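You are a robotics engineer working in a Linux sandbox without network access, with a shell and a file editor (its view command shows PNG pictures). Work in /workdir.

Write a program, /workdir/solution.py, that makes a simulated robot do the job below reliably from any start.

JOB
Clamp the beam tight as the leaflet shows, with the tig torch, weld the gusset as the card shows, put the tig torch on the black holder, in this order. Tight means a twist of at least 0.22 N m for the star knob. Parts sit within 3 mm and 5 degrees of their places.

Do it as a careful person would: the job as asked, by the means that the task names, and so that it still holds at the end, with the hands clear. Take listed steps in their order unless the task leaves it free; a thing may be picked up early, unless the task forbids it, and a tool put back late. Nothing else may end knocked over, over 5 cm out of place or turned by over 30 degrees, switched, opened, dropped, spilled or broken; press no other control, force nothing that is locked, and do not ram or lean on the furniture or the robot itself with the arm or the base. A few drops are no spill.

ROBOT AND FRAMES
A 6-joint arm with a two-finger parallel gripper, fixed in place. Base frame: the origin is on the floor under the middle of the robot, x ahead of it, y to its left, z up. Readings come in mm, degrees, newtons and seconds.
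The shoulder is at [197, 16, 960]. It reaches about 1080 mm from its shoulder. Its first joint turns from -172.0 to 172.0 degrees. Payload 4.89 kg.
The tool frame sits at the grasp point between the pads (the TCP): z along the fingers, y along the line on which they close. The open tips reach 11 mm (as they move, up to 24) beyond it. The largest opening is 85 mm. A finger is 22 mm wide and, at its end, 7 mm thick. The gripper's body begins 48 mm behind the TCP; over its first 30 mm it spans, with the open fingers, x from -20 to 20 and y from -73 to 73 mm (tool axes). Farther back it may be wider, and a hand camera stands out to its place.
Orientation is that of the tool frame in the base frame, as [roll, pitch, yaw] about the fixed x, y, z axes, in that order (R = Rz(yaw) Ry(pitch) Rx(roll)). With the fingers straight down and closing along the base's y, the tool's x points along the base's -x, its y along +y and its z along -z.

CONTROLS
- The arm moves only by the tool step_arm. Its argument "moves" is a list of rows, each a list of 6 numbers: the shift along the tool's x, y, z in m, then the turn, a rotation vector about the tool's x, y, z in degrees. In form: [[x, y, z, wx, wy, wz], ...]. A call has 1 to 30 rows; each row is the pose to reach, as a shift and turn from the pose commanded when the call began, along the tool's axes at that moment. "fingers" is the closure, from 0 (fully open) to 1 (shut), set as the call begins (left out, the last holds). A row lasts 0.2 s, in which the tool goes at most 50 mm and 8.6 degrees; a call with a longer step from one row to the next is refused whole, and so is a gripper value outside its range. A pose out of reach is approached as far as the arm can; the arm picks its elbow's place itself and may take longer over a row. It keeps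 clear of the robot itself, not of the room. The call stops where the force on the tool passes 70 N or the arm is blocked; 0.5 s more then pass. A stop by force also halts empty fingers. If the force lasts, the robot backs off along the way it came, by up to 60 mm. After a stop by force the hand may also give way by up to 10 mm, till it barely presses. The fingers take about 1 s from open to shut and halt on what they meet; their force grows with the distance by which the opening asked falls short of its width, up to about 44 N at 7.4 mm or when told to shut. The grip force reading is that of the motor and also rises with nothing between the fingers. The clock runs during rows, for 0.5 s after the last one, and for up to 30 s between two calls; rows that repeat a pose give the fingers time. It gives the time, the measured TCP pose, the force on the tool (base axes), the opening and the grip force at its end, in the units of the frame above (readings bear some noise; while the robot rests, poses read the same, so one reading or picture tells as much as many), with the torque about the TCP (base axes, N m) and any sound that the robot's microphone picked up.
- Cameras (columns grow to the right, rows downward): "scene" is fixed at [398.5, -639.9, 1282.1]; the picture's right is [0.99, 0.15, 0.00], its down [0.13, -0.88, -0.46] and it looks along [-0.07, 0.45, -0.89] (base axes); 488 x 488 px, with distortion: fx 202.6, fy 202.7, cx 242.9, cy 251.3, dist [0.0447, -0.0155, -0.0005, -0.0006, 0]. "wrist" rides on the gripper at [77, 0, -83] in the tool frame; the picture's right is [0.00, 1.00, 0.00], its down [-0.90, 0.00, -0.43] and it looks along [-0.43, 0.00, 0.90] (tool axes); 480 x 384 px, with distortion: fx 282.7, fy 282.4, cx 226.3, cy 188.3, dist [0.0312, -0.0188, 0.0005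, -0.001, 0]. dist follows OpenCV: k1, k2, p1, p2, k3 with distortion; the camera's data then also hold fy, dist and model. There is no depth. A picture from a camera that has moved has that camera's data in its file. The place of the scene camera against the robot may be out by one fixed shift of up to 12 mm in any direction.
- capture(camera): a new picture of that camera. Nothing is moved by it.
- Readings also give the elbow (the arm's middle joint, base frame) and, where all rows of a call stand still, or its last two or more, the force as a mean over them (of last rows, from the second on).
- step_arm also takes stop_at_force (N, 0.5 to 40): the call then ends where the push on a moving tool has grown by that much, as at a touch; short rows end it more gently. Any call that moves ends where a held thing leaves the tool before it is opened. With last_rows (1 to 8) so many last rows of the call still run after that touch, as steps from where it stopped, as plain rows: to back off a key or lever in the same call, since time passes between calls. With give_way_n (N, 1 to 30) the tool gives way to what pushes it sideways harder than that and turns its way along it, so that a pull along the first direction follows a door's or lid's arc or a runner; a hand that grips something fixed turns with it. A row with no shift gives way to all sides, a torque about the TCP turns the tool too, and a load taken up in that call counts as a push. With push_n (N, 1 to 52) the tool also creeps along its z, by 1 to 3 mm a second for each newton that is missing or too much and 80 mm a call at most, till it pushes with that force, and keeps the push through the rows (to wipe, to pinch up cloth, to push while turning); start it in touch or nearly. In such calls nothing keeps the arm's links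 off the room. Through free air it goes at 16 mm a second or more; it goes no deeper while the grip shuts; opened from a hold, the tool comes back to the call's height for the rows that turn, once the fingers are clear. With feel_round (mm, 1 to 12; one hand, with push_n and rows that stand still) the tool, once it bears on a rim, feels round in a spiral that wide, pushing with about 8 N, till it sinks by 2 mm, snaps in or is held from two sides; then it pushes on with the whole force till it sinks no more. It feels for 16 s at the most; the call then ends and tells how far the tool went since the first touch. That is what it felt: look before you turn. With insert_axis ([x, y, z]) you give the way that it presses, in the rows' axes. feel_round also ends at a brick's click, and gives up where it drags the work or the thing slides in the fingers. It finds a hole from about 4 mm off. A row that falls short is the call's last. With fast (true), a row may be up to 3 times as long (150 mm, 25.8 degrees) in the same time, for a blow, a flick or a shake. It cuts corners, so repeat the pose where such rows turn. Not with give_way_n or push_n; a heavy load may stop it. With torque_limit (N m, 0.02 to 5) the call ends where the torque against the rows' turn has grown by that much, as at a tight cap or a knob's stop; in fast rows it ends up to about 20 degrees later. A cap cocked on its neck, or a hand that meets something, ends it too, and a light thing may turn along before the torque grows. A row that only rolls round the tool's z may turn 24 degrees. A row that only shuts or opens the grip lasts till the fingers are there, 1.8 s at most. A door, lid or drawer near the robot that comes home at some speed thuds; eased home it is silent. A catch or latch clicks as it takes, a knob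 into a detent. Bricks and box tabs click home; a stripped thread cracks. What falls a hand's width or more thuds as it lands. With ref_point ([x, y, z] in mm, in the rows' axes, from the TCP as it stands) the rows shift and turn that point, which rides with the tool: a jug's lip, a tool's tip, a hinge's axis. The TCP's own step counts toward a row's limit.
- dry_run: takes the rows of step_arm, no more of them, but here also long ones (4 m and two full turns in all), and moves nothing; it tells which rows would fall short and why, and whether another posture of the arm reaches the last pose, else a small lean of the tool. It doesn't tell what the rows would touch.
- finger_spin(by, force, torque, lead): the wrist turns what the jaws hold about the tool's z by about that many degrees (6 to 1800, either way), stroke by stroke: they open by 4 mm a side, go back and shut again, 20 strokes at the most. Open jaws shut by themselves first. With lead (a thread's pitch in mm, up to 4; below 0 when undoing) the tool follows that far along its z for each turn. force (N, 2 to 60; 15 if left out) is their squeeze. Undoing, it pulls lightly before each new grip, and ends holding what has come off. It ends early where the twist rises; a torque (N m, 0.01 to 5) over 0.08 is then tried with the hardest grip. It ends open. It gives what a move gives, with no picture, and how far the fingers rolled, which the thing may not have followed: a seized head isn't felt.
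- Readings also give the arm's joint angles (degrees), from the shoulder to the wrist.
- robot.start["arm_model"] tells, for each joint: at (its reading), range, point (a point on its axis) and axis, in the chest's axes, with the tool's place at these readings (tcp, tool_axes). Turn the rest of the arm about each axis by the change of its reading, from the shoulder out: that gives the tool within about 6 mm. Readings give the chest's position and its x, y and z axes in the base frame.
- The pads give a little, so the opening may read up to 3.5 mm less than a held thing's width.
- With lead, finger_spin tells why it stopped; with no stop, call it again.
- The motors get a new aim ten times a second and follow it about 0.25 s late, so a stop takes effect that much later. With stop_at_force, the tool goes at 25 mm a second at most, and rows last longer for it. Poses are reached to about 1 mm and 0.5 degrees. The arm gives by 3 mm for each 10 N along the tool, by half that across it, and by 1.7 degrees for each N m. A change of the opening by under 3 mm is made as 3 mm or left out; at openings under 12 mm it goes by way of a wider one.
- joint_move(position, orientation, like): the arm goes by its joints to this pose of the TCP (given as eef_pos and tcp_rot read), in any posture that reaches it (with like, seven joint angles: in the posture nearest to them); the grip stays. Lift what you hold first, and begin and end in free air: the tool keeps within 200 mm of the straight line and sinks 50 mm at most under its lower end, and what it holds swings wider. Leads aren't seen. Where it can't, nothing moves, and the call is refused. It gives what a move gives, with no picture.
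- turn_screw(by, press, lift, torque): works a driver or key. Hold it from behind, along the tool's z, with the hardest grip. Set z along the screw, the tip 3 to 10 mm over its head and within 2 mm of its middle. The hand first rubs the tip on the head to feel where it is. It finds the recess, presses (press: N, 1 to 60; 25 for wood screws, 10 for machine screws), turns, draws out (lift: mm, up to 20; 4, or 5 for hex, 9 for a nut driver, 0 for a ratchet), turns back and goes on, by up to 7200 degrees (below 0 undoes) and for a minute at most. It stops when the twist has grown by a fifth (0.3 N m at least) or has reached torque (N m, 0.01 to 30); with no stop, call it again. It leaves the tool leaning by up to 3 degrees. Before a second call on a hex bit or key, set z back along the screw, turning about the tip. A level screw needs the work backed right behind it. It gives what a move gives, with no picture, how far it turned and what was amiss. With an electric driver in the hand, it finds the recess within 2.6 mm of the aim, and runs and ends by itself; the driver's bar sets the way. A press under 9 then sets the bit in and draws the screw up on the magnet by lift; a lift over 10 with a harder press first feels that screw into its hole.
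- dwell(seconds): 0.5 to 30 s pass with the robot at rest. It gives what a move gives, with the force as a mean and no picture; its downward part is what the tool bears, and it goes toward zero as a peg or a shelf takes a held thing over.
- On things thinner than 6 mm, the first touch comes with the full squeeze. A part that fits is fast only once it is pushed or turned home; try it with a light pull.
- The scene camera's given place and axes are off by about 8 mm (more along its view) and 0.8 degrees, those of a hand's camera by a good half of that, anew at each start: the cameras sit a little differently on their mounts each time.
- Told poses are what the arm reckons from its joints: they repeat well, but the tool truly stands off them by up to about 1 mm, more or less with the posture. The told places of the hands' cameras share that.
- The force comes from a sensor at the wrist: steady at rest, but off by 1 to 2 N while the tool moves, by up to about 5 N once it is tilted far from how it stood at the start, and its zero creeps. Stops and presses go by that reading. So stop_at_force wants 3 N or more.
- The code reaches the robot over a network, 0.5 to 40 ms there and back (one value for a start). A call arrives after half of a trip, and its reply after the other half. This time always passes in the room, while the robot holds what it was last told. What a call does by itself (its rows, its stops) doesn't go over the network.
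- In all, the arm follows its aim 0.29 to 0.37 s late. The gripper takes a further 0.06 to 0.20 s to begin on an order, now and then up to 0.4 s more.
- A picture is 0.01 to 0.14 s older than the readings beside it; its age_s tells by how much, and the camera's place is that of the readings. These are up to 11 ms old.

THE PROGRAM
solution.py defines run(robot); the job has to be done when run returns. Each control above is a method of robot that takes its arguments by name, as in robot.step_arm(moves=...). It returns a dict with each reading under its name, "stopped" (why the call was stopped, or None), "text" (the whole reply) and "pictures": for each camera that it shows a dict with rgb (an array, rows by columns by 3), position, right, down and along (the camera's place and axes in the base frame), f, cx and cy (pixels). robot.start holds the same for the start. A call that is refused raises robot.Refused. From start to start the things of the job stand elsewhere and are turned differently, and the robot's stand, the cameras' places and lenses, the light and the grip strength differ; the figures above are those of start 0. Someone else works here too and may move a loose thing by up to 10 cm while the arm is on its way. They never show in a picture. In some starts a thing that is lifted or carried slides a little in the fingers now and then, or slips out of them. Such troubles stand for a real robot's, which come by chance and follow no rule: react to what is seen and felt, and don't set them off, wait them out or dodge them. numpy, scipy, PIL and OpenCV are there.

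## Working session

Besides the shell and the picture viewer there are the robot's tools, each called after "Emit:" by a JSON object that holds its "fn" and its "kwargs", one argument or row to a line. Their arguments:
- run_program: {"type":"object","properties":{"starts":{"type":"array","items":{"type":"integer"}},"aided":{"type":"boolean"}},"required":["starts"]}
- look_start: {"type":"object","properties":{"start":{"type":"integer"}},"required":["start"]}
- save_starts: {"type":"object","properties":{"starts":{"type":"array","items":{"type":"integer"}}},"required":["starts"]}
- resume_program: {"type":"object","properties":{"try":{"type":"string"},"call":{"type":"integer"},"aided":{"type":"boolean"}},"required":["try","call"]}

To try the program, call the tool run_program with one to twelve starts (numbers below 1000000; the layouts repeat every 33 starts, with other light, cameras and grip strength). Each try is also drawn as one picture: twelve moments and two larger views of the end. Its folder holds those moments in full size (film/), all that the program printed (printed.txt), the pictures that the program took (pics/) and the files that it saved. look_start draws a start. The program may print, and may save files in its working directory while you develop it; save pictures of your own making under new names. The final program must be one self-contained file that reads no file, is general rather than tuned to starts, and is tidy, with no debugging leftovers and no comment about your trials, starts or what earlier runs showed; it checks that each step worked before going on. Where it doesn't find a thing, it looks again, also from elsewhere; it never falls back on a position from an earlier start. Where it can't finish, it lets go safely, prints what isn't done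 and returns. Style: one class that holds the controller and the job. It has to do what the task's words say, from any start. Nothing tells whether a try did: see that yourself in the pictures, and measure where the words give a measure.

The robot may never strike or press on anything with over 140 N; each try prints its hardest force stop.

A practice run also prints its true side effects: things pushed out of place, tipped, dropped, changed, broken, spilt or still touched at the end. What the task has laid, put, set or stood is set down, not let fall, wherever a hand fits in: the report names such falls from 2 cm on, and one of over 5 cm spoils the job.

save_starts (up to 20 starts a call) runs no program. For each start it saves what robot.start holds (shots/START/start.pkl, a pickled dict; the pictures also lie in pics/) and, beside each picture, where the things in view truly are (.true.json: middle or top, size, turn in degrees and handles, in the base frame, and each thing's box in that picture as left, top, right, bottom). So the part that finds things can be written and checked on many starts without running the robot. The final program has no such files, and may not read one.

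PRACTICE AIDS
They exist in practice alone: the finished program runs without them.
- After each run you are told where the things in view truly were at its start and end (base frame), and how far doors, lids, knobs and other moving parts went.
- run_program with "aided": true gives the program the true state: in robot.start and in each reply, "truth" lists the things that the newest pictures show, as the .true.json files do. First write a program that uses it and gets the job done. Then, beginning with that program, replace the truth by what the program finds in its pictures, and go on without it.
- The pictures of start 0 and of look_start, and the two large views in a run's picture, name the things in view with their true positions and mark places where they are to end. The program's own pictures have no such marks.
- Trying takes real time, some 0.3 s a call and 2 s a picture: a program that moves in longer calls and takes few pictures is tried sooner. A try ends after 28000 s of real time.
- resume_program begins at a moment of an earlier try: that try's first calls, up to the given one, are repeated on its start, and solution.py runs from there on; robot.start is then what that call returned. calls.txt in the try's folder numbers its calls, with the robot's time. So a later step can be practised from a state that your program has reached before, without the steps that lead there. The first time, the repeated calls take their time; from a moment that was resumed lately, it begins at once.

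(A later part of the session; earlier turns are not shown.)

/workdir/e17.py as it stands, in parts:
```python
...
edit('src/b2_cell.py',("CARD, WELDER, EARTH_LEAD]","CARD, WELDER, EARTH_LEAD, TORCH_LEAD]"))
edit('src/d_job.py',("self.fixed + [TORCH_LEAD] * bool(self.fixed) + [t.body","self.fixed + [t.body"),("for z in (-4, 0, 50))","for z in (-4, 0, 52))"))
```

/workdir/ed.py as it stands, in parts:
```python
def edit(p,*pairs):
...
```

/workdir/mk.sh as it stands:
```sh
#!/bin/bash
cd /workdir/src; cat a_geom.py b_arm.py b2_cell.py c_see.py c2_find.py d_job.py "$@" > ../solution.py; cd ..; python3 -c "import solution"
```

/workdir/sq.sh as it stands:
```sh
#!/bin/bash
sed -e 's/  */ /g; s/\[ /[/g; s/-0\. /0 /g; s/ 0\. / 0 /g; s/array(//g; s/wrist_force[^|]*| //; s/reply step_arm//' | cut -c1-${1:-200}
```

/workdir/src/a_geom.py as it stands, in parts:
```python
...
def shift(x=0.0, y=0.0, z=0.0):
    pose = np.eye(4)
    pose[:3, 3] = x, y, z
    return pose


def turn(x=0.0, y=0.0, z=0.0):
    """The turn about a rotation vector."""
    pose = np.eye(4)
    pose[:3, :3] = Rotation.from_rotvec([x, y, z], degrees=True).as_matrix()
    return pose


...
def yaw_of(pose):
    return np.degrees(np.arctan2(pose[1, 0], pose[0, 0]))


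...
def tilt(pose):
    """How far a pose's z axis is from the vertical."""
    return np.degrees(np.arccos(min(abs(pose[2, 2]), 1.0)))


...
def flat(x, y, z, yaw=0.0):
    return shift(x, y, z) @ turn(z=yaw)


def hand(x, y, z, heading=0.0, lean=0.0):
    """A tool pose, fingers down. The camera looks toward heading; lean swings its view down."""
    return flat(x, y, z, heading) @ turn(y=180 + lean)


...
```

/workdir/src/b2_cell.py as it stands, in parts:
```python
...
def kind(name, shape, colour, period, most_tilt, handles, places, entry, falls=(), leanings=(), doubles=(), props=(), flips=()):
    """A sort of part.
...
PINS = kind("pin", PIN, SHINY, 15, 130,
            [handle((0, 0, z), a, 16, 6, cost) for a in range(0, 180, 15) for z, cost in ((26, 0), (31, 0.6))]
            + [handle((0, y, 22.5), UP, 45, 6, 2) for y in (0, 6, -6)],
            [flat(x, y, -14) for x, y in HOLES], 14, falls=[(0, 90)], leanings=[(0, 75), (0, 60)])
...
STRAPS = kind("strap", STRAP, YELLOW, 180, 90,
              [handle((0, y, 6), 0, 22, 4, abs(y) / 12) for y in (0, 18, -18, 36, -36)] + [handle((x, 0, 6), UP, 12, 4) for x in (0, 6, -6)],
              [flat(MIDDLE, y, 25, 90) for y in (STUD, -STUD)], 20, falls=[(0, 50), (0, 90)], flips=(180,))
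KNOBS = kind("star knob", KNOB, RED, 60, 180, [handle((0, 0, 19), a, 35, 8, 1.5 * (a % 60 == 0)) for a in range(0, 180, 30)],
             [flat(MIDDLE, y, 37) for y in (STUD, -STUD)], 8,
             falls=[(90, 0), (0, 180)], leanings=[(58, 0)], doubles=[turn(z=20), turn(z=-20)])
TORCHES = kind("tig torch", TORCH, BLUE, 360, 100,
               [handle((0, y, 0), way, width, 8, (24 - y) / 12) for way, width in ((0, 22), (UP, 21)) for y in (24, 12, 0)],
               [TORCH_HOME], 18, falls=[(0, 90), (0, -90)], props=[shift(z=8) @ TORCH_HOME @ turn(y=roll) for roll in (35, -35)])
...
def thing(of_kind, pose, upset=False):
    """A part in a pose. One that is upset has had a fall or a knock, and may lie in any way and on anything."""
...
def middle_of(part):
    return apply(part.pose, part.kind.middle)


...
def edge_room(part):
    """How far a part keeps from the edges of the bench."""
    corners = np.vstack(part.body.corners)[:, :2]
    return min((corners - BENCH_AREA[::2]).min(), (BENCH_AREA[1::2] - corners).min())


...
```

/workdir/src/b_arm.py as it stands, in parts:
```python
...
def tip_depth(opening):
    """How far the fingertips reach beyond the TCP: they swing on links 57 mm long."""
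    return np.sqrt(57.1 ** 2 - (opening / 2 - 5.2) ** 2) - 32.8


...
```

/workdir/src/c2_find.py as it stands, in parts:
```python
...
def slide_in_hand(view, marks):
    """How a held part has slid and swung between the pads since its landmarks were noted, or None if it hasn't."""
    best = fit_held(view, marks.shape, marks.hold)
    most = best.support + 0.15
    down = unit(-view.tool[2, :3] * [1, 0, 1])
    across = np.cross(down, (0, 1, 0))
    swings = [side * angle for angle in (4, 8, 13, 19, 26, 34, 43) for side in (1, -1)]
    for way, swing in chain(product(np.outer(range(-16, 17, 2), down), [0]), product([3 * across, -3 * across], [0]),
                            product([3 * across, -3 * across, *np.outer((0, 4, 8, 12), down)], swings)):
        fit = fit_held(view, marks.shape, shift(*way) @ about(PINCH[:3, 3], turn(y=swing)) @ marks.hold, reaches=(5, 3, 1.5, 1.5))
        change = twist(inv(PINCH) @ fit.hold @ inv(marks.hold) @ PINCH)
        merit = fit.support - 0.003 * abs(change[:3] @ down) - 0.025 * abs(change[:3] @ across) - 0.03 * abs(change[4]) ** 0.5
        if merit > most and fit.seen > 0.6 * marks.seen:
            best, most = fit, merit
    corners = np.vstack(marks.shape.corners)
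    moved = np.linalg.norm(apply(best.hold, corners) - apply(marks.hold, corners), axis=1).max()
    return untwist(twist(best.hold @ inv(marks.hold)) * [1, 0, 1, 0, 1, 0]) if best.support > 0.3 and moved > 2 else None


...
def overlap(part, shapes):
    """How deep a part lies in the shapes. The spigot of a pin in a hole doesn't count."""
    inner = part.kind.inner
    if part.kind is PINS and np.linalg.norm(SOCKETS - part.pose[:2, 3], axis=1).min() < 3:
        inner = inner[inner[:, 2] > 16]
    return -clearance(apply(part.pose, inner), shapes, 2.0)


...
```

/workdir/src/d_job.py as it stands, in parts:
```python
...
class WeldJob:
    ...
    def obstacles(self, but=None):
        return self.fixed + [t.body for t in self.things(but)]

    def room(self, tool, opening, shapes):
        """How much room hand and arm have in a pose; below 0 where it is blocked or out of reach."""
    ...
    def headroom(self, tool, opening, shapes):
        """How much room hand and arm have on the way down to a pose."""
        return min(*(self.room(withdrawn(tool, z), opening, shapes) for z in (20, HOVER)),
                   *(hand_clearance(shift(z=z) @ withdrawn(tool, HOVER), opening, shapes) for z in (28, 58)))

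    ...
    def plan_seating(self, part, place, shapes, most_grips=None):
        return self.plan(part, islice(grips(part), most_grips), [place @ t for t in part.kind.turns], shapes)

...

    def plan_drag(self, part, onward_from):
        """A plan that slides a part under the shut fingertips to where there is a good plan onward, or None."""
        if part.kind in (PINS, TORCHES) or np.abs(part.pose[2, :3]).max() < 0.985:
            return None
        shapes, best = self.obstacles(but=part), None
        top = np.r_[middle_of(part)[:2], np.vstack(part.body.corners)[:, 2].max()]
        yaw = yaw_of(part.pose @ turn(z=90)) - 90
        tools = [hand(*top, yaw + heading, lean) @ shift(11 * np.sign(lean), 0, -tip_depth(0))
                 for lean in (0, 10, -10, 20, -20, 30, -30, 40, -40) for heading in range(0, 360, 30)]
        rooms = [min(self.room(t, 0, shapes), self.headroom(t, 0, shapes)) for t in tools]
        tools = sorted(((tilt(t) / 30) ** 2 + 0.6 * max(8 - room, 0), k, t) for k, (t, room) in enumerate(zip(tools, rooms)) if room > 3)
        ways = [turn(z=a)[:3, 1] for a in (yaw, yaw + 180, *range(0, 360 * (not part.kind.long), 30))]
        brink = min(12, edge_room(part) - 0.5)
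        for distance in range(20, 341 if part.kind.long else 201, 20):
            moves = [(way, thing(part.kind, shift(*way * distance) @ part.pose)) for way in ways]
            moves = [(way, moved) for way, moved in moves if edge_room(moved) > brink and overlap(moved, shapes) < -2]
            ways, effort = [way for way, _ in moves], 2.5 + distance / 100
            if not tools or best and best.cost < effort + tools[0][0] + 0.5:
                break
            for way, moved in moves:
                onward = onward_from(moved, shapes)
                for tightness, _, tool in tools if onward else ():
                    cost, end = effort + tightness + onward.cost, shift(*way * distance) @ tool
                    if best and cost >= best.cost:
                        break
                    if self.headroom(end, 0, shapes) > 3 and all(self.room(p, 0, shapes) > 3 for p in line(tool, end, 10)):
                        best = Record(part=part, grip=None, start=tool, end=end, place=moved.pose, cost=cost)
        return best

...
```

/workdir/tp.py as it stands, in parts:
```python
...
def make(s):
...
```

```bash
cd /workdir && ls runs | grep -E "start(18|51|84|117|150)$"; ./rep.sh 030_start150 | cut -c1-260 | head -60; grep -n "strap" runs/030_start150/dev.txt | cut -c1-220 | head -40
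```

```text
022_start18
024_start84
030_start150
## 030_start150
[74 t=101] survey missing [] [] 87
[117 t=179] lower False [-0.3 -0.1 12.1 0.1 0.1 0 ]
[122 t=183] lower False [0.1 -0.1 14.2 0.1 0.1 0 ]
[127 t=188] lower False [-0.4 0.7 14.1 0.1 0.1 0 ]
[173 t=255]  eef_pos: [261.5, 568.8, 851.7] | tcp_rot: [179.9, 0.4, -88.0] | width: 0.0 | stopped in row 10: the held thing left the tool; the commanded pose is now the measured one
[191 t=285] locate pin [-15.9 317.3 -17.6 -43. 0.4] -> WIDE upset [[-21.5, 394.5, -10.8, 94.2, 88.6])] 41s d[-3.2 -0.2 -0.8 -0.8 4.2 -0.4] sup 0.26 col 0.11 seen 82
[191 t=285] plan PARK [-118.4 477.6 -10. 94.2 90. ] pin [-21.5 394.5 -10.8 94.2 88.6] c1.8 lean 0/1 skew 0 open 30/24 3s
[199 t=307] plan PARK [-118.3 477.6 -10. 94.3 90. ] pin [-21.6 394.9 -10. 94.3 90. ] c2.1 lean 0/0 skew 0 open 30/24 3s
[222 t=349] plan pin [-116.7 477.2 -10. 94.1 90. ] c6.7 lean 60/30 skew 0 open 30/24 2s
[261 t=418] plan flat bar [-92.2 -33.1 -18. 180. 0 ] c7.5 lean 0/0 skew 0 open 22/16 8s
[270 t=439] plan flat bar [-92.2 -32.9 -18. 179.9 0 ] c7.5 lean 0/0 skew 0 open 22/16 4s
[348 t=584] lower True [-0.5 -0.4 2.6 -0.1 0.2 -0.1]
[351 t=587] plan PUSH [194.7 -345.1 -18. 165.4 0 ] [154.7 -345.1 -18. 165.4 0 ] [192.3 -344.4 20.3 165.4 150. ] c4.1 22s
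[356 t=610] plan PUSH [194.4 -344.7 -18. 165.2 0 ] [154.4 -344.7 -18. 165.2 0 ] [192. -344. 20.3 165.2 150. ] c4.1 18s
[361 t=629]  eef_pos: [863.6, 233.4, 775.8] | tcp_rot: [-179.7, 31.1, -149.8] | width: 0.0 | stopped in row 9: the force on the tool changed by as much as was asked; the commanded pose now lies on the row's lin
[362 t=631]  eef_pos: [863.6, 234.0, 777.8] | tcp_rot: [-179.3, 30.5, -149.8] | width: 0.0 | stops so far: 1, the hardest at 71 N | stopped in row 3: the force on the tool passed its limit at 71 N (the readings
[375 t=656] locate strap [175.2 -346.3 -18. 165.2 0 ] -> WIDE [[173.7, -365.9, -18. , 155.7, 0 ])] 32s d[0.2 0.7 1. 0 0. -0.5] sup 0.24 col 0.23 seen 607
[375 t=656] plan PUSH [173.7 -365.9 -18. 155.7 0 ] [133.7 -365.9 -18. 155.7 0 ] [174.3 -372.5 19.6 95.7 170. ] c3.2 17s
[379 t=675] plan PUSH [173.5 -365.9 -18. 155.7 0 ] [133.5 -365.9 -18. 155.7 0 ] [174.1 -372.5 19.6 95.7 170. ] c3.2 8s
[384 t=692]  eef_pos: [857.7, 188.0, 777.8] | tcp_rot: [179.5, 10.1, 140.4] | width: 0.0 | stops so far: 1, the hardest at 71 N
[462 t=1157] seam 54.0..70.0
[476 t=1176] touch (-43.0, 2.0) -1.6984919933992018 [0.1, 0.65, -0.2] [-13.7 -42.8 23.5]
[481 t=1195] seam 141.0..168.0
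149:[331 t=549] ===== strap [   8.5 -105. ]
150:[331 t=549] plan  strap [ -76.5 -276.7  -18.   159.5    0. ] c2.2 lean 30/30 skew 0 open 36/30 2s
151:[336 t=563] locate strap [ -76.5 -276.7  -18.   159.5    0. ] -> m1  [array([ -76.8, -276.5,  -18. ,  159.3,    0. ])] 16s d[ 0.2 -0.   0.   0.   0.  -0.1] sup 0.71 col 0.90 seen 250
152:[336 t=563] plan  strap [ -76.8 -276.5  -18.   159.3    0. ] c2.2 lean 30/30 skew 0 open 36/30 1s
153:[339 t=568]   hover strap d[ 0.  -0.1  0.   0.   0.   0.1] sup 0.86 col 0.86 seen 118
159:[351 t=587]   sits strap d[-0.2 -0.5  0.   0.   0.  -0.1] sup 0.87 col 0.82 seen 118
160:[351 t=587] ===== strap [  8.5 105. ]
162:[356 t=610] locate strap [ 194.7 -345.1  -18.   165.4    0. ] -> m1  [array([ 194.4, -344.7,  -18. ,  165.2,    0. ])] 19s d[ 0.1 -0.   0.   0.   0.  -0.1] sup 0.73 col 0.65 seen 237
167:[375 t=656]  .     strap [ 174. -366.  -12.] 0 156 0.74 0.77 664 0.93 True
168:[375 t=656] locate strap [ 175.2 -346.3  -18.   165.2    0. ] -> WIDE  [array([ 173.7, -365.9,  -18. ,  155.7,    0. ])] 32s d[ 0.2  0.7  1.   0.   0.  -0.5] sup 0.24 col 0.23 seen 607
170:[379 t=675] locate strap [ 173.7 -365.9  -18.   155.7    0. ] -> m1  [array([ 173.5, -365.9,  -18. ,  155.7,    0. ])] 17s d[ 0.  0.  0.  0.  0. -0.] sup 0.88 col 0.80 seen 252
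174:[390 t=706] locate strap [ 135.9 -367.   -18.   155.7    0. ] -> m1  [array([ 134.9, -366.6,  -18. ,  152.5,    0. ])] 12s d[ 0.1  0.   0.   0.   0.  -0.1] sup 0.65 col 0.87 seen 259
175:[390 t=706] plan  strap [ 134.9 -366.6  -18.   152.5    0. ] c0.2 lean 0/0 skew 0 open 36/30 0s
176:[393 t=714]   hover strap d[-0.1 -0.2  0.   0.   0.   0.2] sup 0.90 col 0.89 seen 113
182:[405 t=734]   sits strap d[ 0.3  0.4  0.   0.   0.  -0. ] sup 0.86 col 0.78 seen 102
```

Emit:
{"fn": "look_start", "kwargs": {
  "start": 18
}}

```text
t: 0.0
eef_pos: [530.6, 180.2, 1006.8]
tcp_rot: [180.0, 0.0, 180.0]
wrist_force: [0.0, 0.0, 0.0]
wrist_torque: [0.0, 0.0, 0.0]
width: 85.2
grip_force: 0.0
joint angles: [5.5, 2.4, 0.0, 107.8, 110.3, 90.0, 5.6]
elbow: [76.9, 9.1, 1384.9]
chest position: [-0.0, 0.1, 960.2]
chest axes: [[1.0, 0.0, 0.0], [0.0, 1.0, 0.0], [0.0, 0.0, 1.0]]
pictures: runs/031_start18/pics/000_scene.png, runs/031_start18/pics/000_wrist.png
```

```bash
cd /workdir && export OMP_NUM_THREADS=1 && cat lv.py | head -40; python3 lv.py runs/030_start150 2 1.3 "loc strap" 352 376
```

```text
import pickle,sys,cv2,numpy as np
# lv.py run cols scale pattern [first last]
L=pickle.load(open(sys.argv[1]+'/log.pkl','rb')); cols=int(sys.argv[2]); sc=float(sys.argv[3])
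import re
E=[e for e in L if re.search(sys.argv[4],e['tag'])]
if len(sys.argv)>5: E=[e for e in E if int(sys.argv[5])<=e['call']<=int(sys.argv[6])]
ims=[]
for e in E:
    im=cv2.resize(np.array(e['pic']['rgb'],np.uint8)[::-1,::-1,::-1].copy(),None,fx=sc,fy=sc,interpolation=cv2.INTER_CUBIC if sc>1 else cv2.INTER_AREA)
    cv2.putText(im,f"{e['call']} {e['tag']}",(3,14),0,.5,(0,255,255),1); ims.append(im)
while len(ims)%cols: ims.append(ims[0]*0)
cv2.imwrite('v/a.png',np.vstack([np.hstack(ims[i:i+cols]) for i in range(0,len(ims),cols)]))
```

View /workdir/v/a.png

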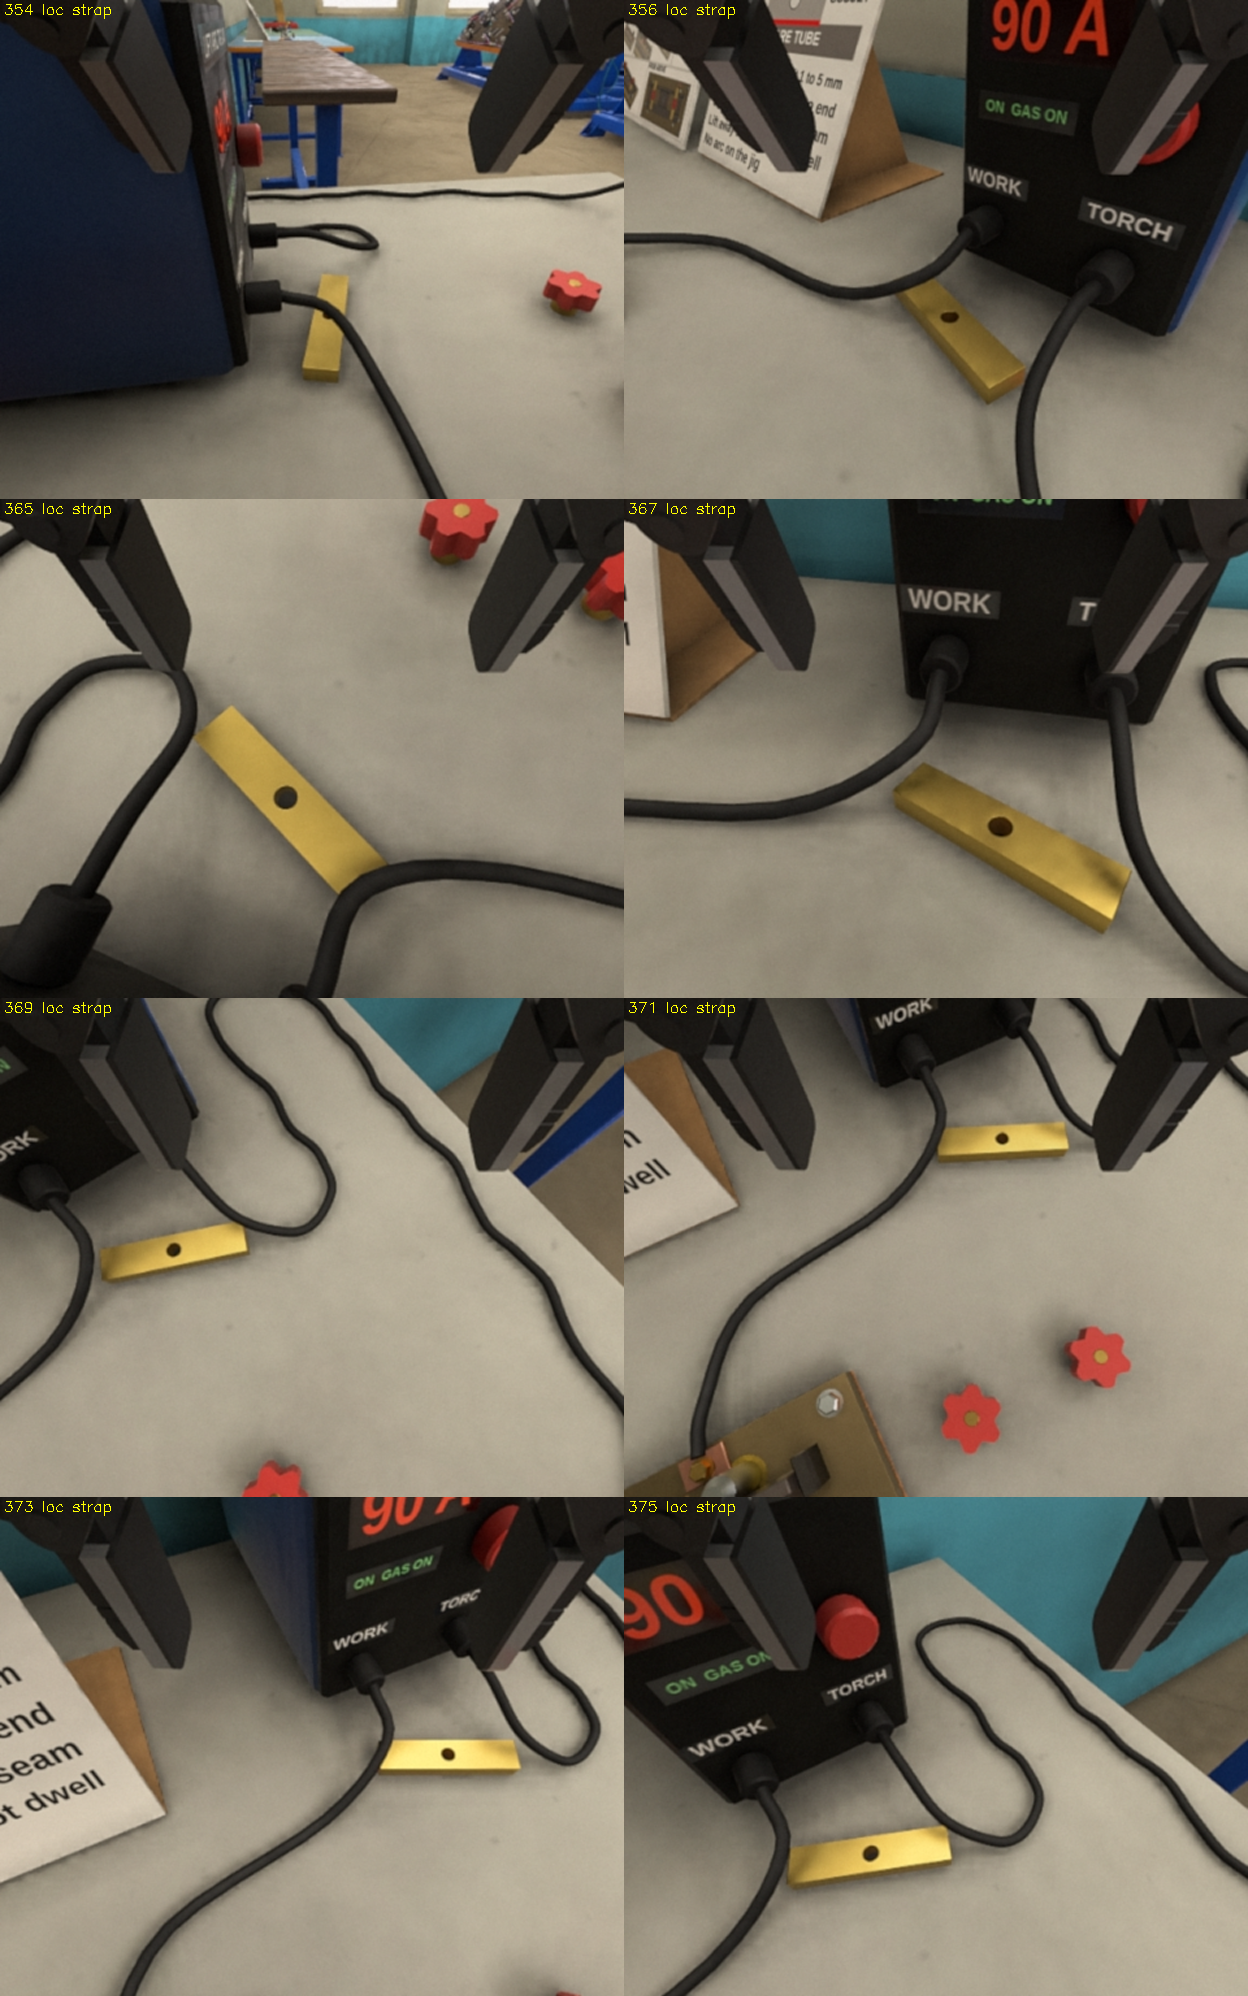

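```bash
cd /workdir && export OMP_NUM_THREADS=1 && cat ed.py && cat > e20.py <<'EOF'
from ed import edit
edit('src/d_job.py',
('''    def plan_drag(self, part, onward_from):''','''        brink = min(12''','''    def pressings(self, part, yaw, shapes):
        """The poses in which the shut fingertips can press on a part, each with how tight it is, best first."""
        height = np.vstack(part.body.corners)[:, 2].max()
        for along in (0, 22, -22) if part.kind.reach > 40 else (0,):
            top = flat(*middle_of(part)[:2], height, yaw) @ shift(y=along)
            tools = [top @ hand(0, 0, 0, heading, lean) @ shift(11 * np.sign(lean), 0, -tip_depth(0))
                     for lean in (0, 10, -10, 20, -20, 30, -30, 40, -40) for heading in range(0, 360, 30)]
            rooms = [min(self.room(tool, 0, shapes), self.headroom(tool, 0, shapes)) for tool in tools]
            options = [((tilt(t) / 30) ** 2 + 0.6 * max(8 - room, 0), t) for t, room in zip(tools, rooms) if room > 3]
            if options:
                return sorted(options, key=lambda option: option[0])
        return []

    def plan_drag(self, part, onward_from):
        """A plan that slides a part under the shut fingertips to where there is a good plan onward, or None."""
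        if part.kind in (PINS, TORCHES) or np.abs(part.pose[2, :3]).max() < 0.985:
            return None
        shapes, yaw, best = self.obstacles(but=part), yaw_of(part.pose @ turn(z=90)) - 90, None
        tools = self.pressings(part, yaw, shapes)
        ways = [turn(z=a)[:3, 1] for a in (yaw, yaw + 180, *range(0, 360 * (not part.kind.long), 30))]
'''),
('for tightness, _, tool in tools if onward','for tightness, tool in tools if onward'))
EOF
python3 e20.py && ./mk.sh dev.py && sed -n '/def pressings/,/def plan_toward/p' src/d_job.py && python3 tp.py 18
```

```text
def edit(p,*pairs):
    s=open(p).read()
    for pr in pairs:
        if len(pr)==2:
            a,b=pr; assert s.count(a)==1,(a,s.count(a)); s=s.replace(a,b)
        else:
            a,b,n=pr; assert s.count(a)==1,(a,s.count(a)); i=s.index(a); j=s.index(b,i); s=s[:i]+n+s[j:]
    open(p,'w').write(s)
    def pressings(self, part, yaw, shapes):
        """The poses in which the shut fingertips can press on a part, each with how tight it is, best first."""
        height = np.vstack(part.body.corners)[:, 2].max()
        for along in (0, 22, -22) if part.kind.reach > 40 else (0,):
            top = flat(*middle_of(part)[:2], height, yaw) @ shift(y=along)
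            tools = [top @ hand(0, 0, 0, heading, lean) @ shift(11 * np.sign(lean), 0, -tip_depth(0))
                     for lean in (0, 10, -10, 20, -20, 30, -30, 40, -40) for heading in range(0, 360, 30)]
            rooms = [min(self.room(tool, 0, shapes), self.headroom(tool, 0, shapes)) for tool in tools]
            options = [((tilt(t) / 30) ** 2 + 0.6 * max(8 - room, 0), t) for t, room in zip(tools, rooms) if room > 3]
            if options:
                return sorted(options, key=lambda option: option[0])
        return []

    def plan_drag(self, part, onward_from):
        """A plan that slides a part under the shut fingertips to where there is a good plan onward, or None."""
        if part.kind in (PINS, TORCHES) or np.abs(part.pose[2, :3]).max() < 0.985:
            return None
        shapes, yaw, best = self.obstacles(but=part), yaw_of(part.pose @ turn(z=90)) - 90, None
        tools = self.pressings(part, yaw, shapes)
        ways = [turn(z=a)[:3, 1] for a in (yaw, yaw + 180, *range(0, 360 * (not part.kind.long), 30))]
        brink = min(12, edge_room(part) - 0.5)
        for distance in range(20, 341 if part.kind.long else 201, 20):
            moves = [(way, thing(part.kind, shift(*way * distance) @ part.pose)) for way in ways]
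            moves = [(way, moved) for way, moved in moves if edge_room(moved) > brink and overlap(moved, shapes) < -2]
            ways, effort = [way for way, _ in moves], 2.5 + distance / 100
            if not tools or best and best.cost < effort + tools[0][0] + 0.5:
                break
            for way, moved in moves:
                onward = onward_from(moved, shapes)
                for tightness, tool in tools if onward else ():
                    cost, end = effort + tightness + onward.cost, shift(*way * distance) @ tool
                    if best and cost >= best.cost:
                        break
                    if self.headroom(end, 0, shapes) > 3 and all(self.room(p, 0, shapes) > 3 for p in line(tool, end, 10)):
                        best = Record(part=part, grip=None, start=tool, end=end, place=moved.pose, cost=cost)
        return best

    def plan_toward(self, place, parts):
18 14s  flat bar[-92. -33.] c7.5 l0/0 sk0 gap7.0 2s | strap[ -76. -277.] c2.2 l30/30 sk0 gap7.0 1s | FAIL strap [array([ 195., -345.,  -12.])]
```

```bash
cd /workdir && export OMP_NUM_THREADS=1 && cat > t46.py <<'EOF'
from tp import *
j=make(18)
part=[t for t in j.loose if t.kind is STRAPS and middle_of(t)[0]>150][0]
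j.loose=[t for t in j.loose if t.kind in (KNOBS,TORCHES) or t is part]
shapes=j.obstacles(but=part); yaw=yaw_of(part.pose@turn(z=90))-90
T=j.pressings(part,yaw,shapes); print(len(T),[(round(c,1),t[:3,3].round(),round(tilt(t))) for c,t in T[:5]])
print('start overlap',overlap(part,shapes))
for a in (yaw,yaw+180,*range(0,360,15)):
    way=turn(z=a)[:3,1]
    print(round(a),way[:2].round(2),[round(overlap(thing(STRAPS,shift(*way*d)@part.pose),shapes),1) for d in range(10,121,10)], [bool(j.plan_seating(thing(STRAPS,shift(*way*d)@part.pose),STRAPS.places[0],shapes,30)) for d in (20,40,60)] if way[0]<0.3 else '')
EOF
python3 t46.py
```

```text
13 [(np.float64(0.4), array([ 191., -367.,   20.]), 20), (np.float64(1.0), array([ 187., -366.,   20.]), 30), (np.float64(1.1), array([ 187., -366.,   20.]), 30), (np.float64(1.8), array([ 182., -365.,   20.]), 40), (np.float64(1.8), array([ 182., -365.,   20.]), 40)]
start overlap -4.059075093693465
-195 [-0.25 -0.97] [np.float64(-5.0), np.float64(-3.9), np.float64(-2.1), np.float64(2.8), np.float64(3.9), np.float64(2.3), np.float64(2.5), np.float64(3.9), np.float64(6.5), np.float64(8.0), np.float64(7.2), np.float64(7.7)] [False, False, False]
-15 [0.25 0.97] [np.float64(-3.8), np.float64(-4.8), np.float64(-3.9), np.float64(-3.6), np.float64(-4.7), np.float64(-4.0), np.float64(-3.7), np.float64(-7.7), np.float64(-12.0), np.float64(-13.8), np.float64(-4.1), np.float64(5.6)] [False, False, False]
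0 [0. 1.] [np.float64(-3.8), np.float64(-2.7), np.float64(-1.7), np.float64(-0.7), np.float64(0.3), np.float64(1.5), np.float64(2.3), np.float64(3.2), np.float64(4.4), np.float64(4.9), np.float64(3.5), np.float64(1.9)] [False, False, False]
15 [-0.26  0.97] [np.float64(-2.5), np.float64(0.1), np.float64(1.4), np.float64(4.0), np.float64(5.7), np.float64(5.0), np.float64(4.0), np.float64(4.1), np.float64(4.3), np.float64(3.9), np.float64(3.8), np.float64(4.0)] [False, False, True]
30 [-0.5   0.87] [np.float64(-1.2), np.float64(2.4), np.float64(4.6), np.float64(4.1), np.float64(3.5), np.float64(4.7), np.float64(4.1), np.float64(3.9), np.float64(3.8), np.float64(3.7), np.float64(4.0), np.float64(3.5)] [False, False, True]
45 [-0.71  0.71] [np.float64(-1.2), np.float64(3.5), np.float64(4.2), np.float64(3.9), np.float64(5.5), np.float64(3.8), np.float64(3.9), np.float64(1.2), np.float64(-4.7), np.float64(-10.6), np.float64(-16.5), np.float64(-22.4)] [False, True, True]
60 [-0.87  0.5 ] [np.float64(0.4), np.float64(4.2), np.float64(4.4), np.float64(3.4), np.float64(4.1), np.float64(2.1), np.float64(-5.6), np.float64(-13.7), np.float64(-21.4), np.float64(-29.2), -30.0, -30.0] [False, True, True]
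75 [-0.97  0.26] [np.float64(-1.1), np.float64(3.7), np.float64(3.4), np.float64(5.0), np.float64(-0.8), np.float64(-6.5), np.float64(-14.8), np.float64(-23.0), -30.0, -30.0, -30.0, np.float64(-27.7)] [False, True, True]
90 [-1.  0.] [np.float64(-0.3), np.float64(3.2), np.float64(2.3), np.float64(1.0), np.float64(-5.3), np.float64(-11.9), np.float64(-21.1), np.float64(-29.9), -30.0, -30.0, -30.0, -30.0] [False, True, True]
105 [-0.97 -0.26] [np.float64(-0.1), np.float64(1.4), np.float64(-0.8), np.float64(-4.3), np.float64(-7.8), np.float64(-14.2), np.float64(-17.7), np.float64(-22.1), np.float64(-26.4), -30.0, -30.0, -30.0] [False, True, True]
120 [-0.87 -0.5 ] [np.float64(-0.6), np.float64(-0.8), np.float64(-3.9), np.float64(-2.1), np.float64(0.1), np.float64(-1.7), np.float64(-3.9), np.float64(-6.6), np.float64(-9.9), np.float64(-15.2), np.float64(-21.6), np.float64(-27.6)] [False, True, True]
135 [-0.71 -0.71] [np.float64(-1.4), np.float64(-2.3), np.float64(-3.3), np.float64(2.3), np.float64(6.8), np.float64(7.3), np.float64(8.2), np.float64(6.9), np.float64(3.2), np.float64(-0.1), np.float64(-3.3), np.float64(-7.4)] [False, False, False]
150 [-0.5  -0.87] [np.float64(-3.0), np.float64(-3.2), np.float64(-1.6), np.float64(4.2), np.float64(6.3), np.float64(7.3), np.float64(6.0), np.float64(6.5), np.float64(7.3), np.float64(7.6), np.float64(7.1), np.float64(7.0)] [False, False, False]
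165 [-0.26 -0.97] [np.float64(-4.9), np.float64(-3.8), np.float64(-2.1), np.float64(3.0), np.float64(4.1), np.float64(2.6), np.float64(2.5), np.float64(3.9), np.float64(6.9), np.float64(7.9), np.float64(6.9), np.float64(7.7)] [False, False, False]
180 [-0. -1.] [np.float64(-5.1), np.float64(-6.6), np.float64(-3.8), np.float64(-0.8), np.float64(-3.0), np.float64(-2.2), np.float64(-5.2), np.float64(-4.7), np.float64(5.3), np.float64(7.0), np.float64(7.8), np.float64(7.8)] [False, False, False]
195 [ 0.26 -0.97] [np.float64(-6.3), np.float64(-9.8), np.float64(-6.5), np.float64(-5.0), np.float64(-7.5), np.float64(-8.5), np.float64(-10.1), np.float64(-7.5), np.float64(1.7), np.float64(7.8), np.float64(7.8), np.float64(6.6)] [False, False, False]
210 [ 0.5  -0.87] [np.float64(-8.3), np.float64(-11.3), np.float64(-10.1), np.float64(-7.9), np.float64(-3.2), np.float64(1.8), np.float64(6.8), np.float64(11.8), np.float64(12.2), np.float64(12.2), np.float64(12.2), np.float64(12.2)] 
225 [ 0.71 -0.71] [np.float64(-7.5), np.float64(-12.3), np.float64(-7.0), np.float64(0.1), np.float64(7.2), np.float64(12.2), np.float64(12.2), np.float64(12.2), np.float64(14.0), np.float64(14.0), np.float64(14.0), np.float64(14.0)] 
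240 [ 0.87 -0.5 ] [np.float64(-9.4), np.float64(-10.9), np.float64(-2.2), np.float64(6.4), np.float64(12.2), np.float64(12.2), np.float64(14.0), np.float64(14.0), np.float64(14.0), np.float64(14.0), np.float64(14.0), np.float64(14.0)] 
255 [ 0.97 -0.26] [np.float64(-8.4), np.float64(-8.9), np.float64(0.8), np.float64(10.4), np.float64(12.2), np.float64(13.2), np.float64(14.0), np.float64(14.0), np.float64(14.0), np.float64(14.0), np.float64(14.0), np.float64(14.0)] 
270 [ 1. -0.] [np.float64(-8.4), np.float64(-8.2), np.float64(1.8), np.float64(9.5), np.float64(12.2), np.float64(14.0), np.float64(14.0), np.float64(14.0), np.float64(14.0), np.float64(14.0), np.float64(14.0), np.float64(14.0)] 
285 [0.97 0.26] [np.float64(-8.7), np.float64(-8.9), np.float64(-1.5), np.float64(6.2), np.float64(12.2), np.float64(13.2), np.float64(14.0), np.float64(14.0), np.float64(14.0), np.float64(14.0), np.float64(14.0), np.float64(14.0)] 
300 [0.87 0.5 ] [np.float64(-8.3), np.float64(-10.7), np.float64(-4.5), np.float64(0.3), np.float64(7.1), np.float64(11.9), np.float64(13.2), np.float64(12.2), np.float64(12.2), np.float64(12.2), np.float64(12.2), np.float64(12.2)] 
315 [0.71 0.71] [np.float64(-7.3), np.float64(-8.6), np.float64(-10.7), np.float64(-6.0), np.float64(-2.8), np.float64(2.4), np.float64(5.6), np.float64(10.8), np.float64(12.2), np.float64(12.2), np.float64(12.2), np.float64(8.0)] 
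330 [0.5  0.87] [np.float64(-5.8), np.float64(-6.4), np.float64(-8.6), np.float64(-8.4), np.float64(-11.2), np.float64(-10.1), np.float64(-7.0), np.float64(-5.8), np.float64(-2.7), np.float64(-1.6), np.float64(-2.1), np.float64(-6.6)] 
345 [0.26 0.97] [np.float64(-3.8), np.float64(-4.9), np.float64(-4.1), np.float64(-3.9), np.float64(-5.0), np.float64(-4.1), np.float64(-3.9), np.float64(-8.1), np.float64(-12.5), np.float64(-13.9), np.float64(-4.3), np.float64(5.4)] [False, False, False]
```

```bash
cd /workdir && export OMP_NUM_THREADS=1 && cat > e21.py <<'EOF'
from ed import edit
edit('src/d_job.py',
('''        ways = [turn(z=a)[:3, 1] for a in (yaw, yaw + 180,''','''                    if best and cost >= best.cost:''','''        angles = (yaw, yaw + 180, *range(0, 360 * (not part.kind.long), 30))
        ways, brink = [Record(way=turn(z=a)[:3, 1], brush=0) for a in angles], min(12, edge_room(part) - 0.5)
        for distance in range(20, 341 if part.kind.long else 201, 20):
            effort = 2.5 + distance / 100
            if not tools or best and best.cost < effort + tools[0][0] + 0.5:
                break
            for move in ways:
                move.step = shift(*move.way * distance)
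                move.part = thing(part.kind, move.step @ part.pose)
                move.brush = max(move.brush, overlap(move.part, shapes) + 2)
            ways = [move for move in ways if move.brush < 2.5 and edge_room(move.part) > brink]
            for move in ways:
                onward = onward_from(move.part, shapes)
                for tightness, tool in tools if onward else ():
                    cost, end = effort + move.brush + tightness + onward.cost, move.step @ tool
'''),
('place=moved.pose, cost=cost','place=move.part.pose, cost=cost'))
EOF
python3 e21.py && ./mk.sh dev.py && (python3 tp.py 18 4 0 2 8 22 > v/tp_a.txt & python3 tp.py 30 32 11 23 27 31 > v/tp_b.txt; wait); cat v/tp_a.txt v/tp_b.txt
```

```text
18 15s  flat bar[-92. -33.] c7.5 l0/0 sk0 gap7.0 2s | strap[ -76. -277.] c2.2 l30/30 sk0 gap7.0 1s | PUSH strap[ 195. -345.] by [-52. -30.] l20 c5.1 9s
4 9s  PARK pin[114. 193.] c0.0 l0/0 sk0 gap7.0 1s | pin[-120.  350.] c6.6 l50/40 sk0 gap7.0 1s | strap[  45. -404.] c2.1 l30/30 sk0 gap7.0 1s | PUSH strap[-101. -213.] by [-20.  35.] l0 c3.2 2s | PARK star knob[ 133. -314.] c3.3 l35/35 sk0 gap7.0 1s
0 6s  flat bar[-101.  -80.] c5.4 l10/10 sk0 gap7.0 1s | PUSH strap[-230. -320.] by [  0. 120.] l0 c3.8 2s
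2 7s  pin[-98.  76.] c9.1 l30/52 sk0 gap7.0 1s | square tube[-174.  108.] c1.9 l10/10 sk0 gap4.5 0s | PUSH strap[ -79. -310.] by [ 17. -10.] l0 c2.9 2s | PARK star knob[  44. -343.] c3.2 l35/35 sk0 gap7.0 0s
8 5s  PUSH strap[ -84. -255.] by [ 17. -10.] l0 c3.0 2s
22 20s  PUSH strap[-102. -266.] by [ 40. -69.] l0 c4.6 16s | PARK strap[  98. -316.] c3.0 l20/20 sk15 gap10.3 0s
30 8s  PARK pin[102. 438.] c0.3 l0/0 sk0 gap7.0 1s | pin[-90. 530.] c7.1 l40/50 sk0 gap7.0 1s | PUSH strap[  78. -366.] by [-87.  50.] l30 c5.0 2s | PARK star knob[  89. -265.] c1.5 l15/15 sk0 gap7.0 0s
32 16s  PUSH strap[-100. -384.] by [ 35. -20.] l0 c3.2 13s
11 12s  PARK pin[102. 126.] c0.2 l0/0 sk0 gap7.0 3s | pin[150. 140.] c6.7 l60/30 sk0 gap7.0 2s | flat bar[-39. 218.] c7.6 l2/0 sk0 gap4.5 1s | PUSH strap[ 174. -163.] by [ 0. 40.] l10 c3.5 1s | PARK star knob[ 133. -331.] c0.5 l15/15 sk0 gap7.0 0s
23 6s  PUSH strap[ -71. -217.] by [  0. -20.] l10 c3.1 2s
27 6s  PUSH strap[-226. -296.] by [ 23. 118.] l0 c4.0 3s | PARK star knob[  69. -390.] c0.7 l12/13 sk0 gap7.0 0s
31 11s  PARK pin[-171.  139.] c0.1 l0/0 sk0 gap7.0 2s | pin[-120.  500.] c7.1 l40/50 sk0 gap7.0 1s | flat bar[-101. -127.] c2.8 l20/20 sk0 gap3.0 1s | strap[  -7. -367.] c2.4 l30/30 sk0 gap7.0 0s | PARK strap[ 106. -262.] c7.2 l38/37 sk30 gap15.1 2s | PARK star knob[ -21. -271.] c0.1 l5/5 sk0 gap7.0 0s
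```

```bash
cd /workdir && export OMP_NUM_THREADS=1 && sed -i 's/- 0.03 \* abs(change\[4\]) \*\* 0.5/- 0.018 * abs(change[4]) ** 0.5/' src/c2_find.py && ./mk.sh dev.py && (timeout 570 python3 t33.py runs/030_* > v/s_a.txt 2>&1 & timeout 570 python3 t33.py runs/028_* > v/s_b.txt 2>&1; wait); cat v/s_a.txt v/s_b.txt
```

```text
030_start132 228 pin slide [ 0.7 12.2  0.3] left [-1.7  0.2  1.8] 1 0
030_start132 232 pin slide [  4.1   1.2 -15. ] left [-0.1  0.2 -0.1] 5 5
030_start132 428 pin slide None left [ 0.  -1.2  3.1] 3 0
030_start132 536 strap slide [-0.   4.3 -0.4] left [ 1.  -0.2 -0.3] 0 0
030_start134 95 pin slide [ 0.2 14.1 -0.7] left [-1.  -0.2  0.1] 1 1
030_start134 100 pin slide [  8.4   2.4 -24. ] left [-1.4 -0.4 -1.8] 8 4
030_start134 128 pin slide None left [ 0.3 -0.7 -0.4] 1 7
030_start134 133 pin slide None left [ 0.3  0.2 -0.7] 3 8
030_start142 334 pin slide None left [0.3 0.1 3.7] 7 0
030_start142 339 pin slide None left [0.7 0.1 3. ] 8 1
030_start142 344 pin slide None left [0.3 0.3 3.2] 8 1
030_start142 349 pin slide [-1.5  0.2  7.7] left [-1.7  0.6  2.9] 8 9
030_start142 354 pin slide None left [-2.1  0.7  3.4] 8 8
030_start145 498 tig torch slide [-0.5  0.2  3. ] left [-0.   0.7  1.9] 4 3
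030_start145 540 tig torch slide None left [ 5.   1.6 10. ] 9 1
030_start145 545 tig torch slide [ 0.8  8.  -4.2] left [14.4  0.8  2.2] 1 4
030_start145 550 tig torch slide None left [13.7  0.1  2.4] 3 1
030_start145 555 tig torch slide None left [14.2  0.   2.6] 2 1
030_start145 561 tig torch slide None left [14.2 -0.2  2.6] 2 0
030_start145 566 tig torch slide None left [14.  -0.3  1.9] 2 0
030_start145 572 tig torch slide None left [13.8 -0.1  1.9] 2 1
030_start145 577 tig torch slide None left [14.4  0.   2.5] 2 0
030_start145 582 tig torch slide None left [14.  -0.2  1.9] 2 0
030_start145 588 tig torch slide None left [13.7  0.5  2.3] 2 1
030_start145 592 tig torch slide None left [13.9  0.9  2.4] 2 0
030_start145 594 tig torch slide None left [13.9  0.9  2. ] 2 0
030_start156 242 pin slide None left [-1.8 -0.2  1.7] 12 0
030_start156 495 tig torch slide [-0.3  0.   1.5] left [ 0.4 -0.9  0.6] 2 1
223 0.3021324493425309
028_start100 277 rib slide [ 0.1  3.7 -1.1] left [ 0.8 -0.8  0. ] 1 1
028_start103 523 tig torch slide [-1.1  3.9  4.7] left [-0.6 -0.4 -1. ] 5 4
028_start121 280 strap slide [-1.7  2.3 -0.5] left [-1.3  0.4 -1.5] 0 1
028_start125 360 tig torch slide [-1.4  3.8  3.5] left [-1.9  0.4 -1.4] 3 4
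028_start125 362 tig torch slide [-0.8 -0.   2.8] left [-2.7  0.9  0.5] 3 3
028_start127 151 pin slide [ 1.3 14.7  1.8] left [-5.5  0.5  0.7] 12 2
028_start127 205 pin slide [  0.3 -15.7  -0.3] left [-3.1 -1.2  0.2] 10 2
028_start129 370 gusset slide None left [1.2 1.1 3.1] 0 0
028_start129 431 strap slide [ 1.3  1.7 -0.5] left [ 0.7 -0.7  0.2] 0 0
028_start130 249 rib slide [-0.   2.3  0.9] left [ 0.8 -1.4  1.3] 1 1
028_start130 264 rib slide [-0.7 -0.   5.3] left [-2.5 -0.3  2.6] 1 5
028_start130 345 gusset slide [-0.3  1.6  0.9] left [-1.3 -1.2 -0.1] 2 1
028_start131 261 strap slide [-8.1  2.5 26.8] left [-0.7 -0.1  1.5] 26 27
182 0.3105092716741038
```

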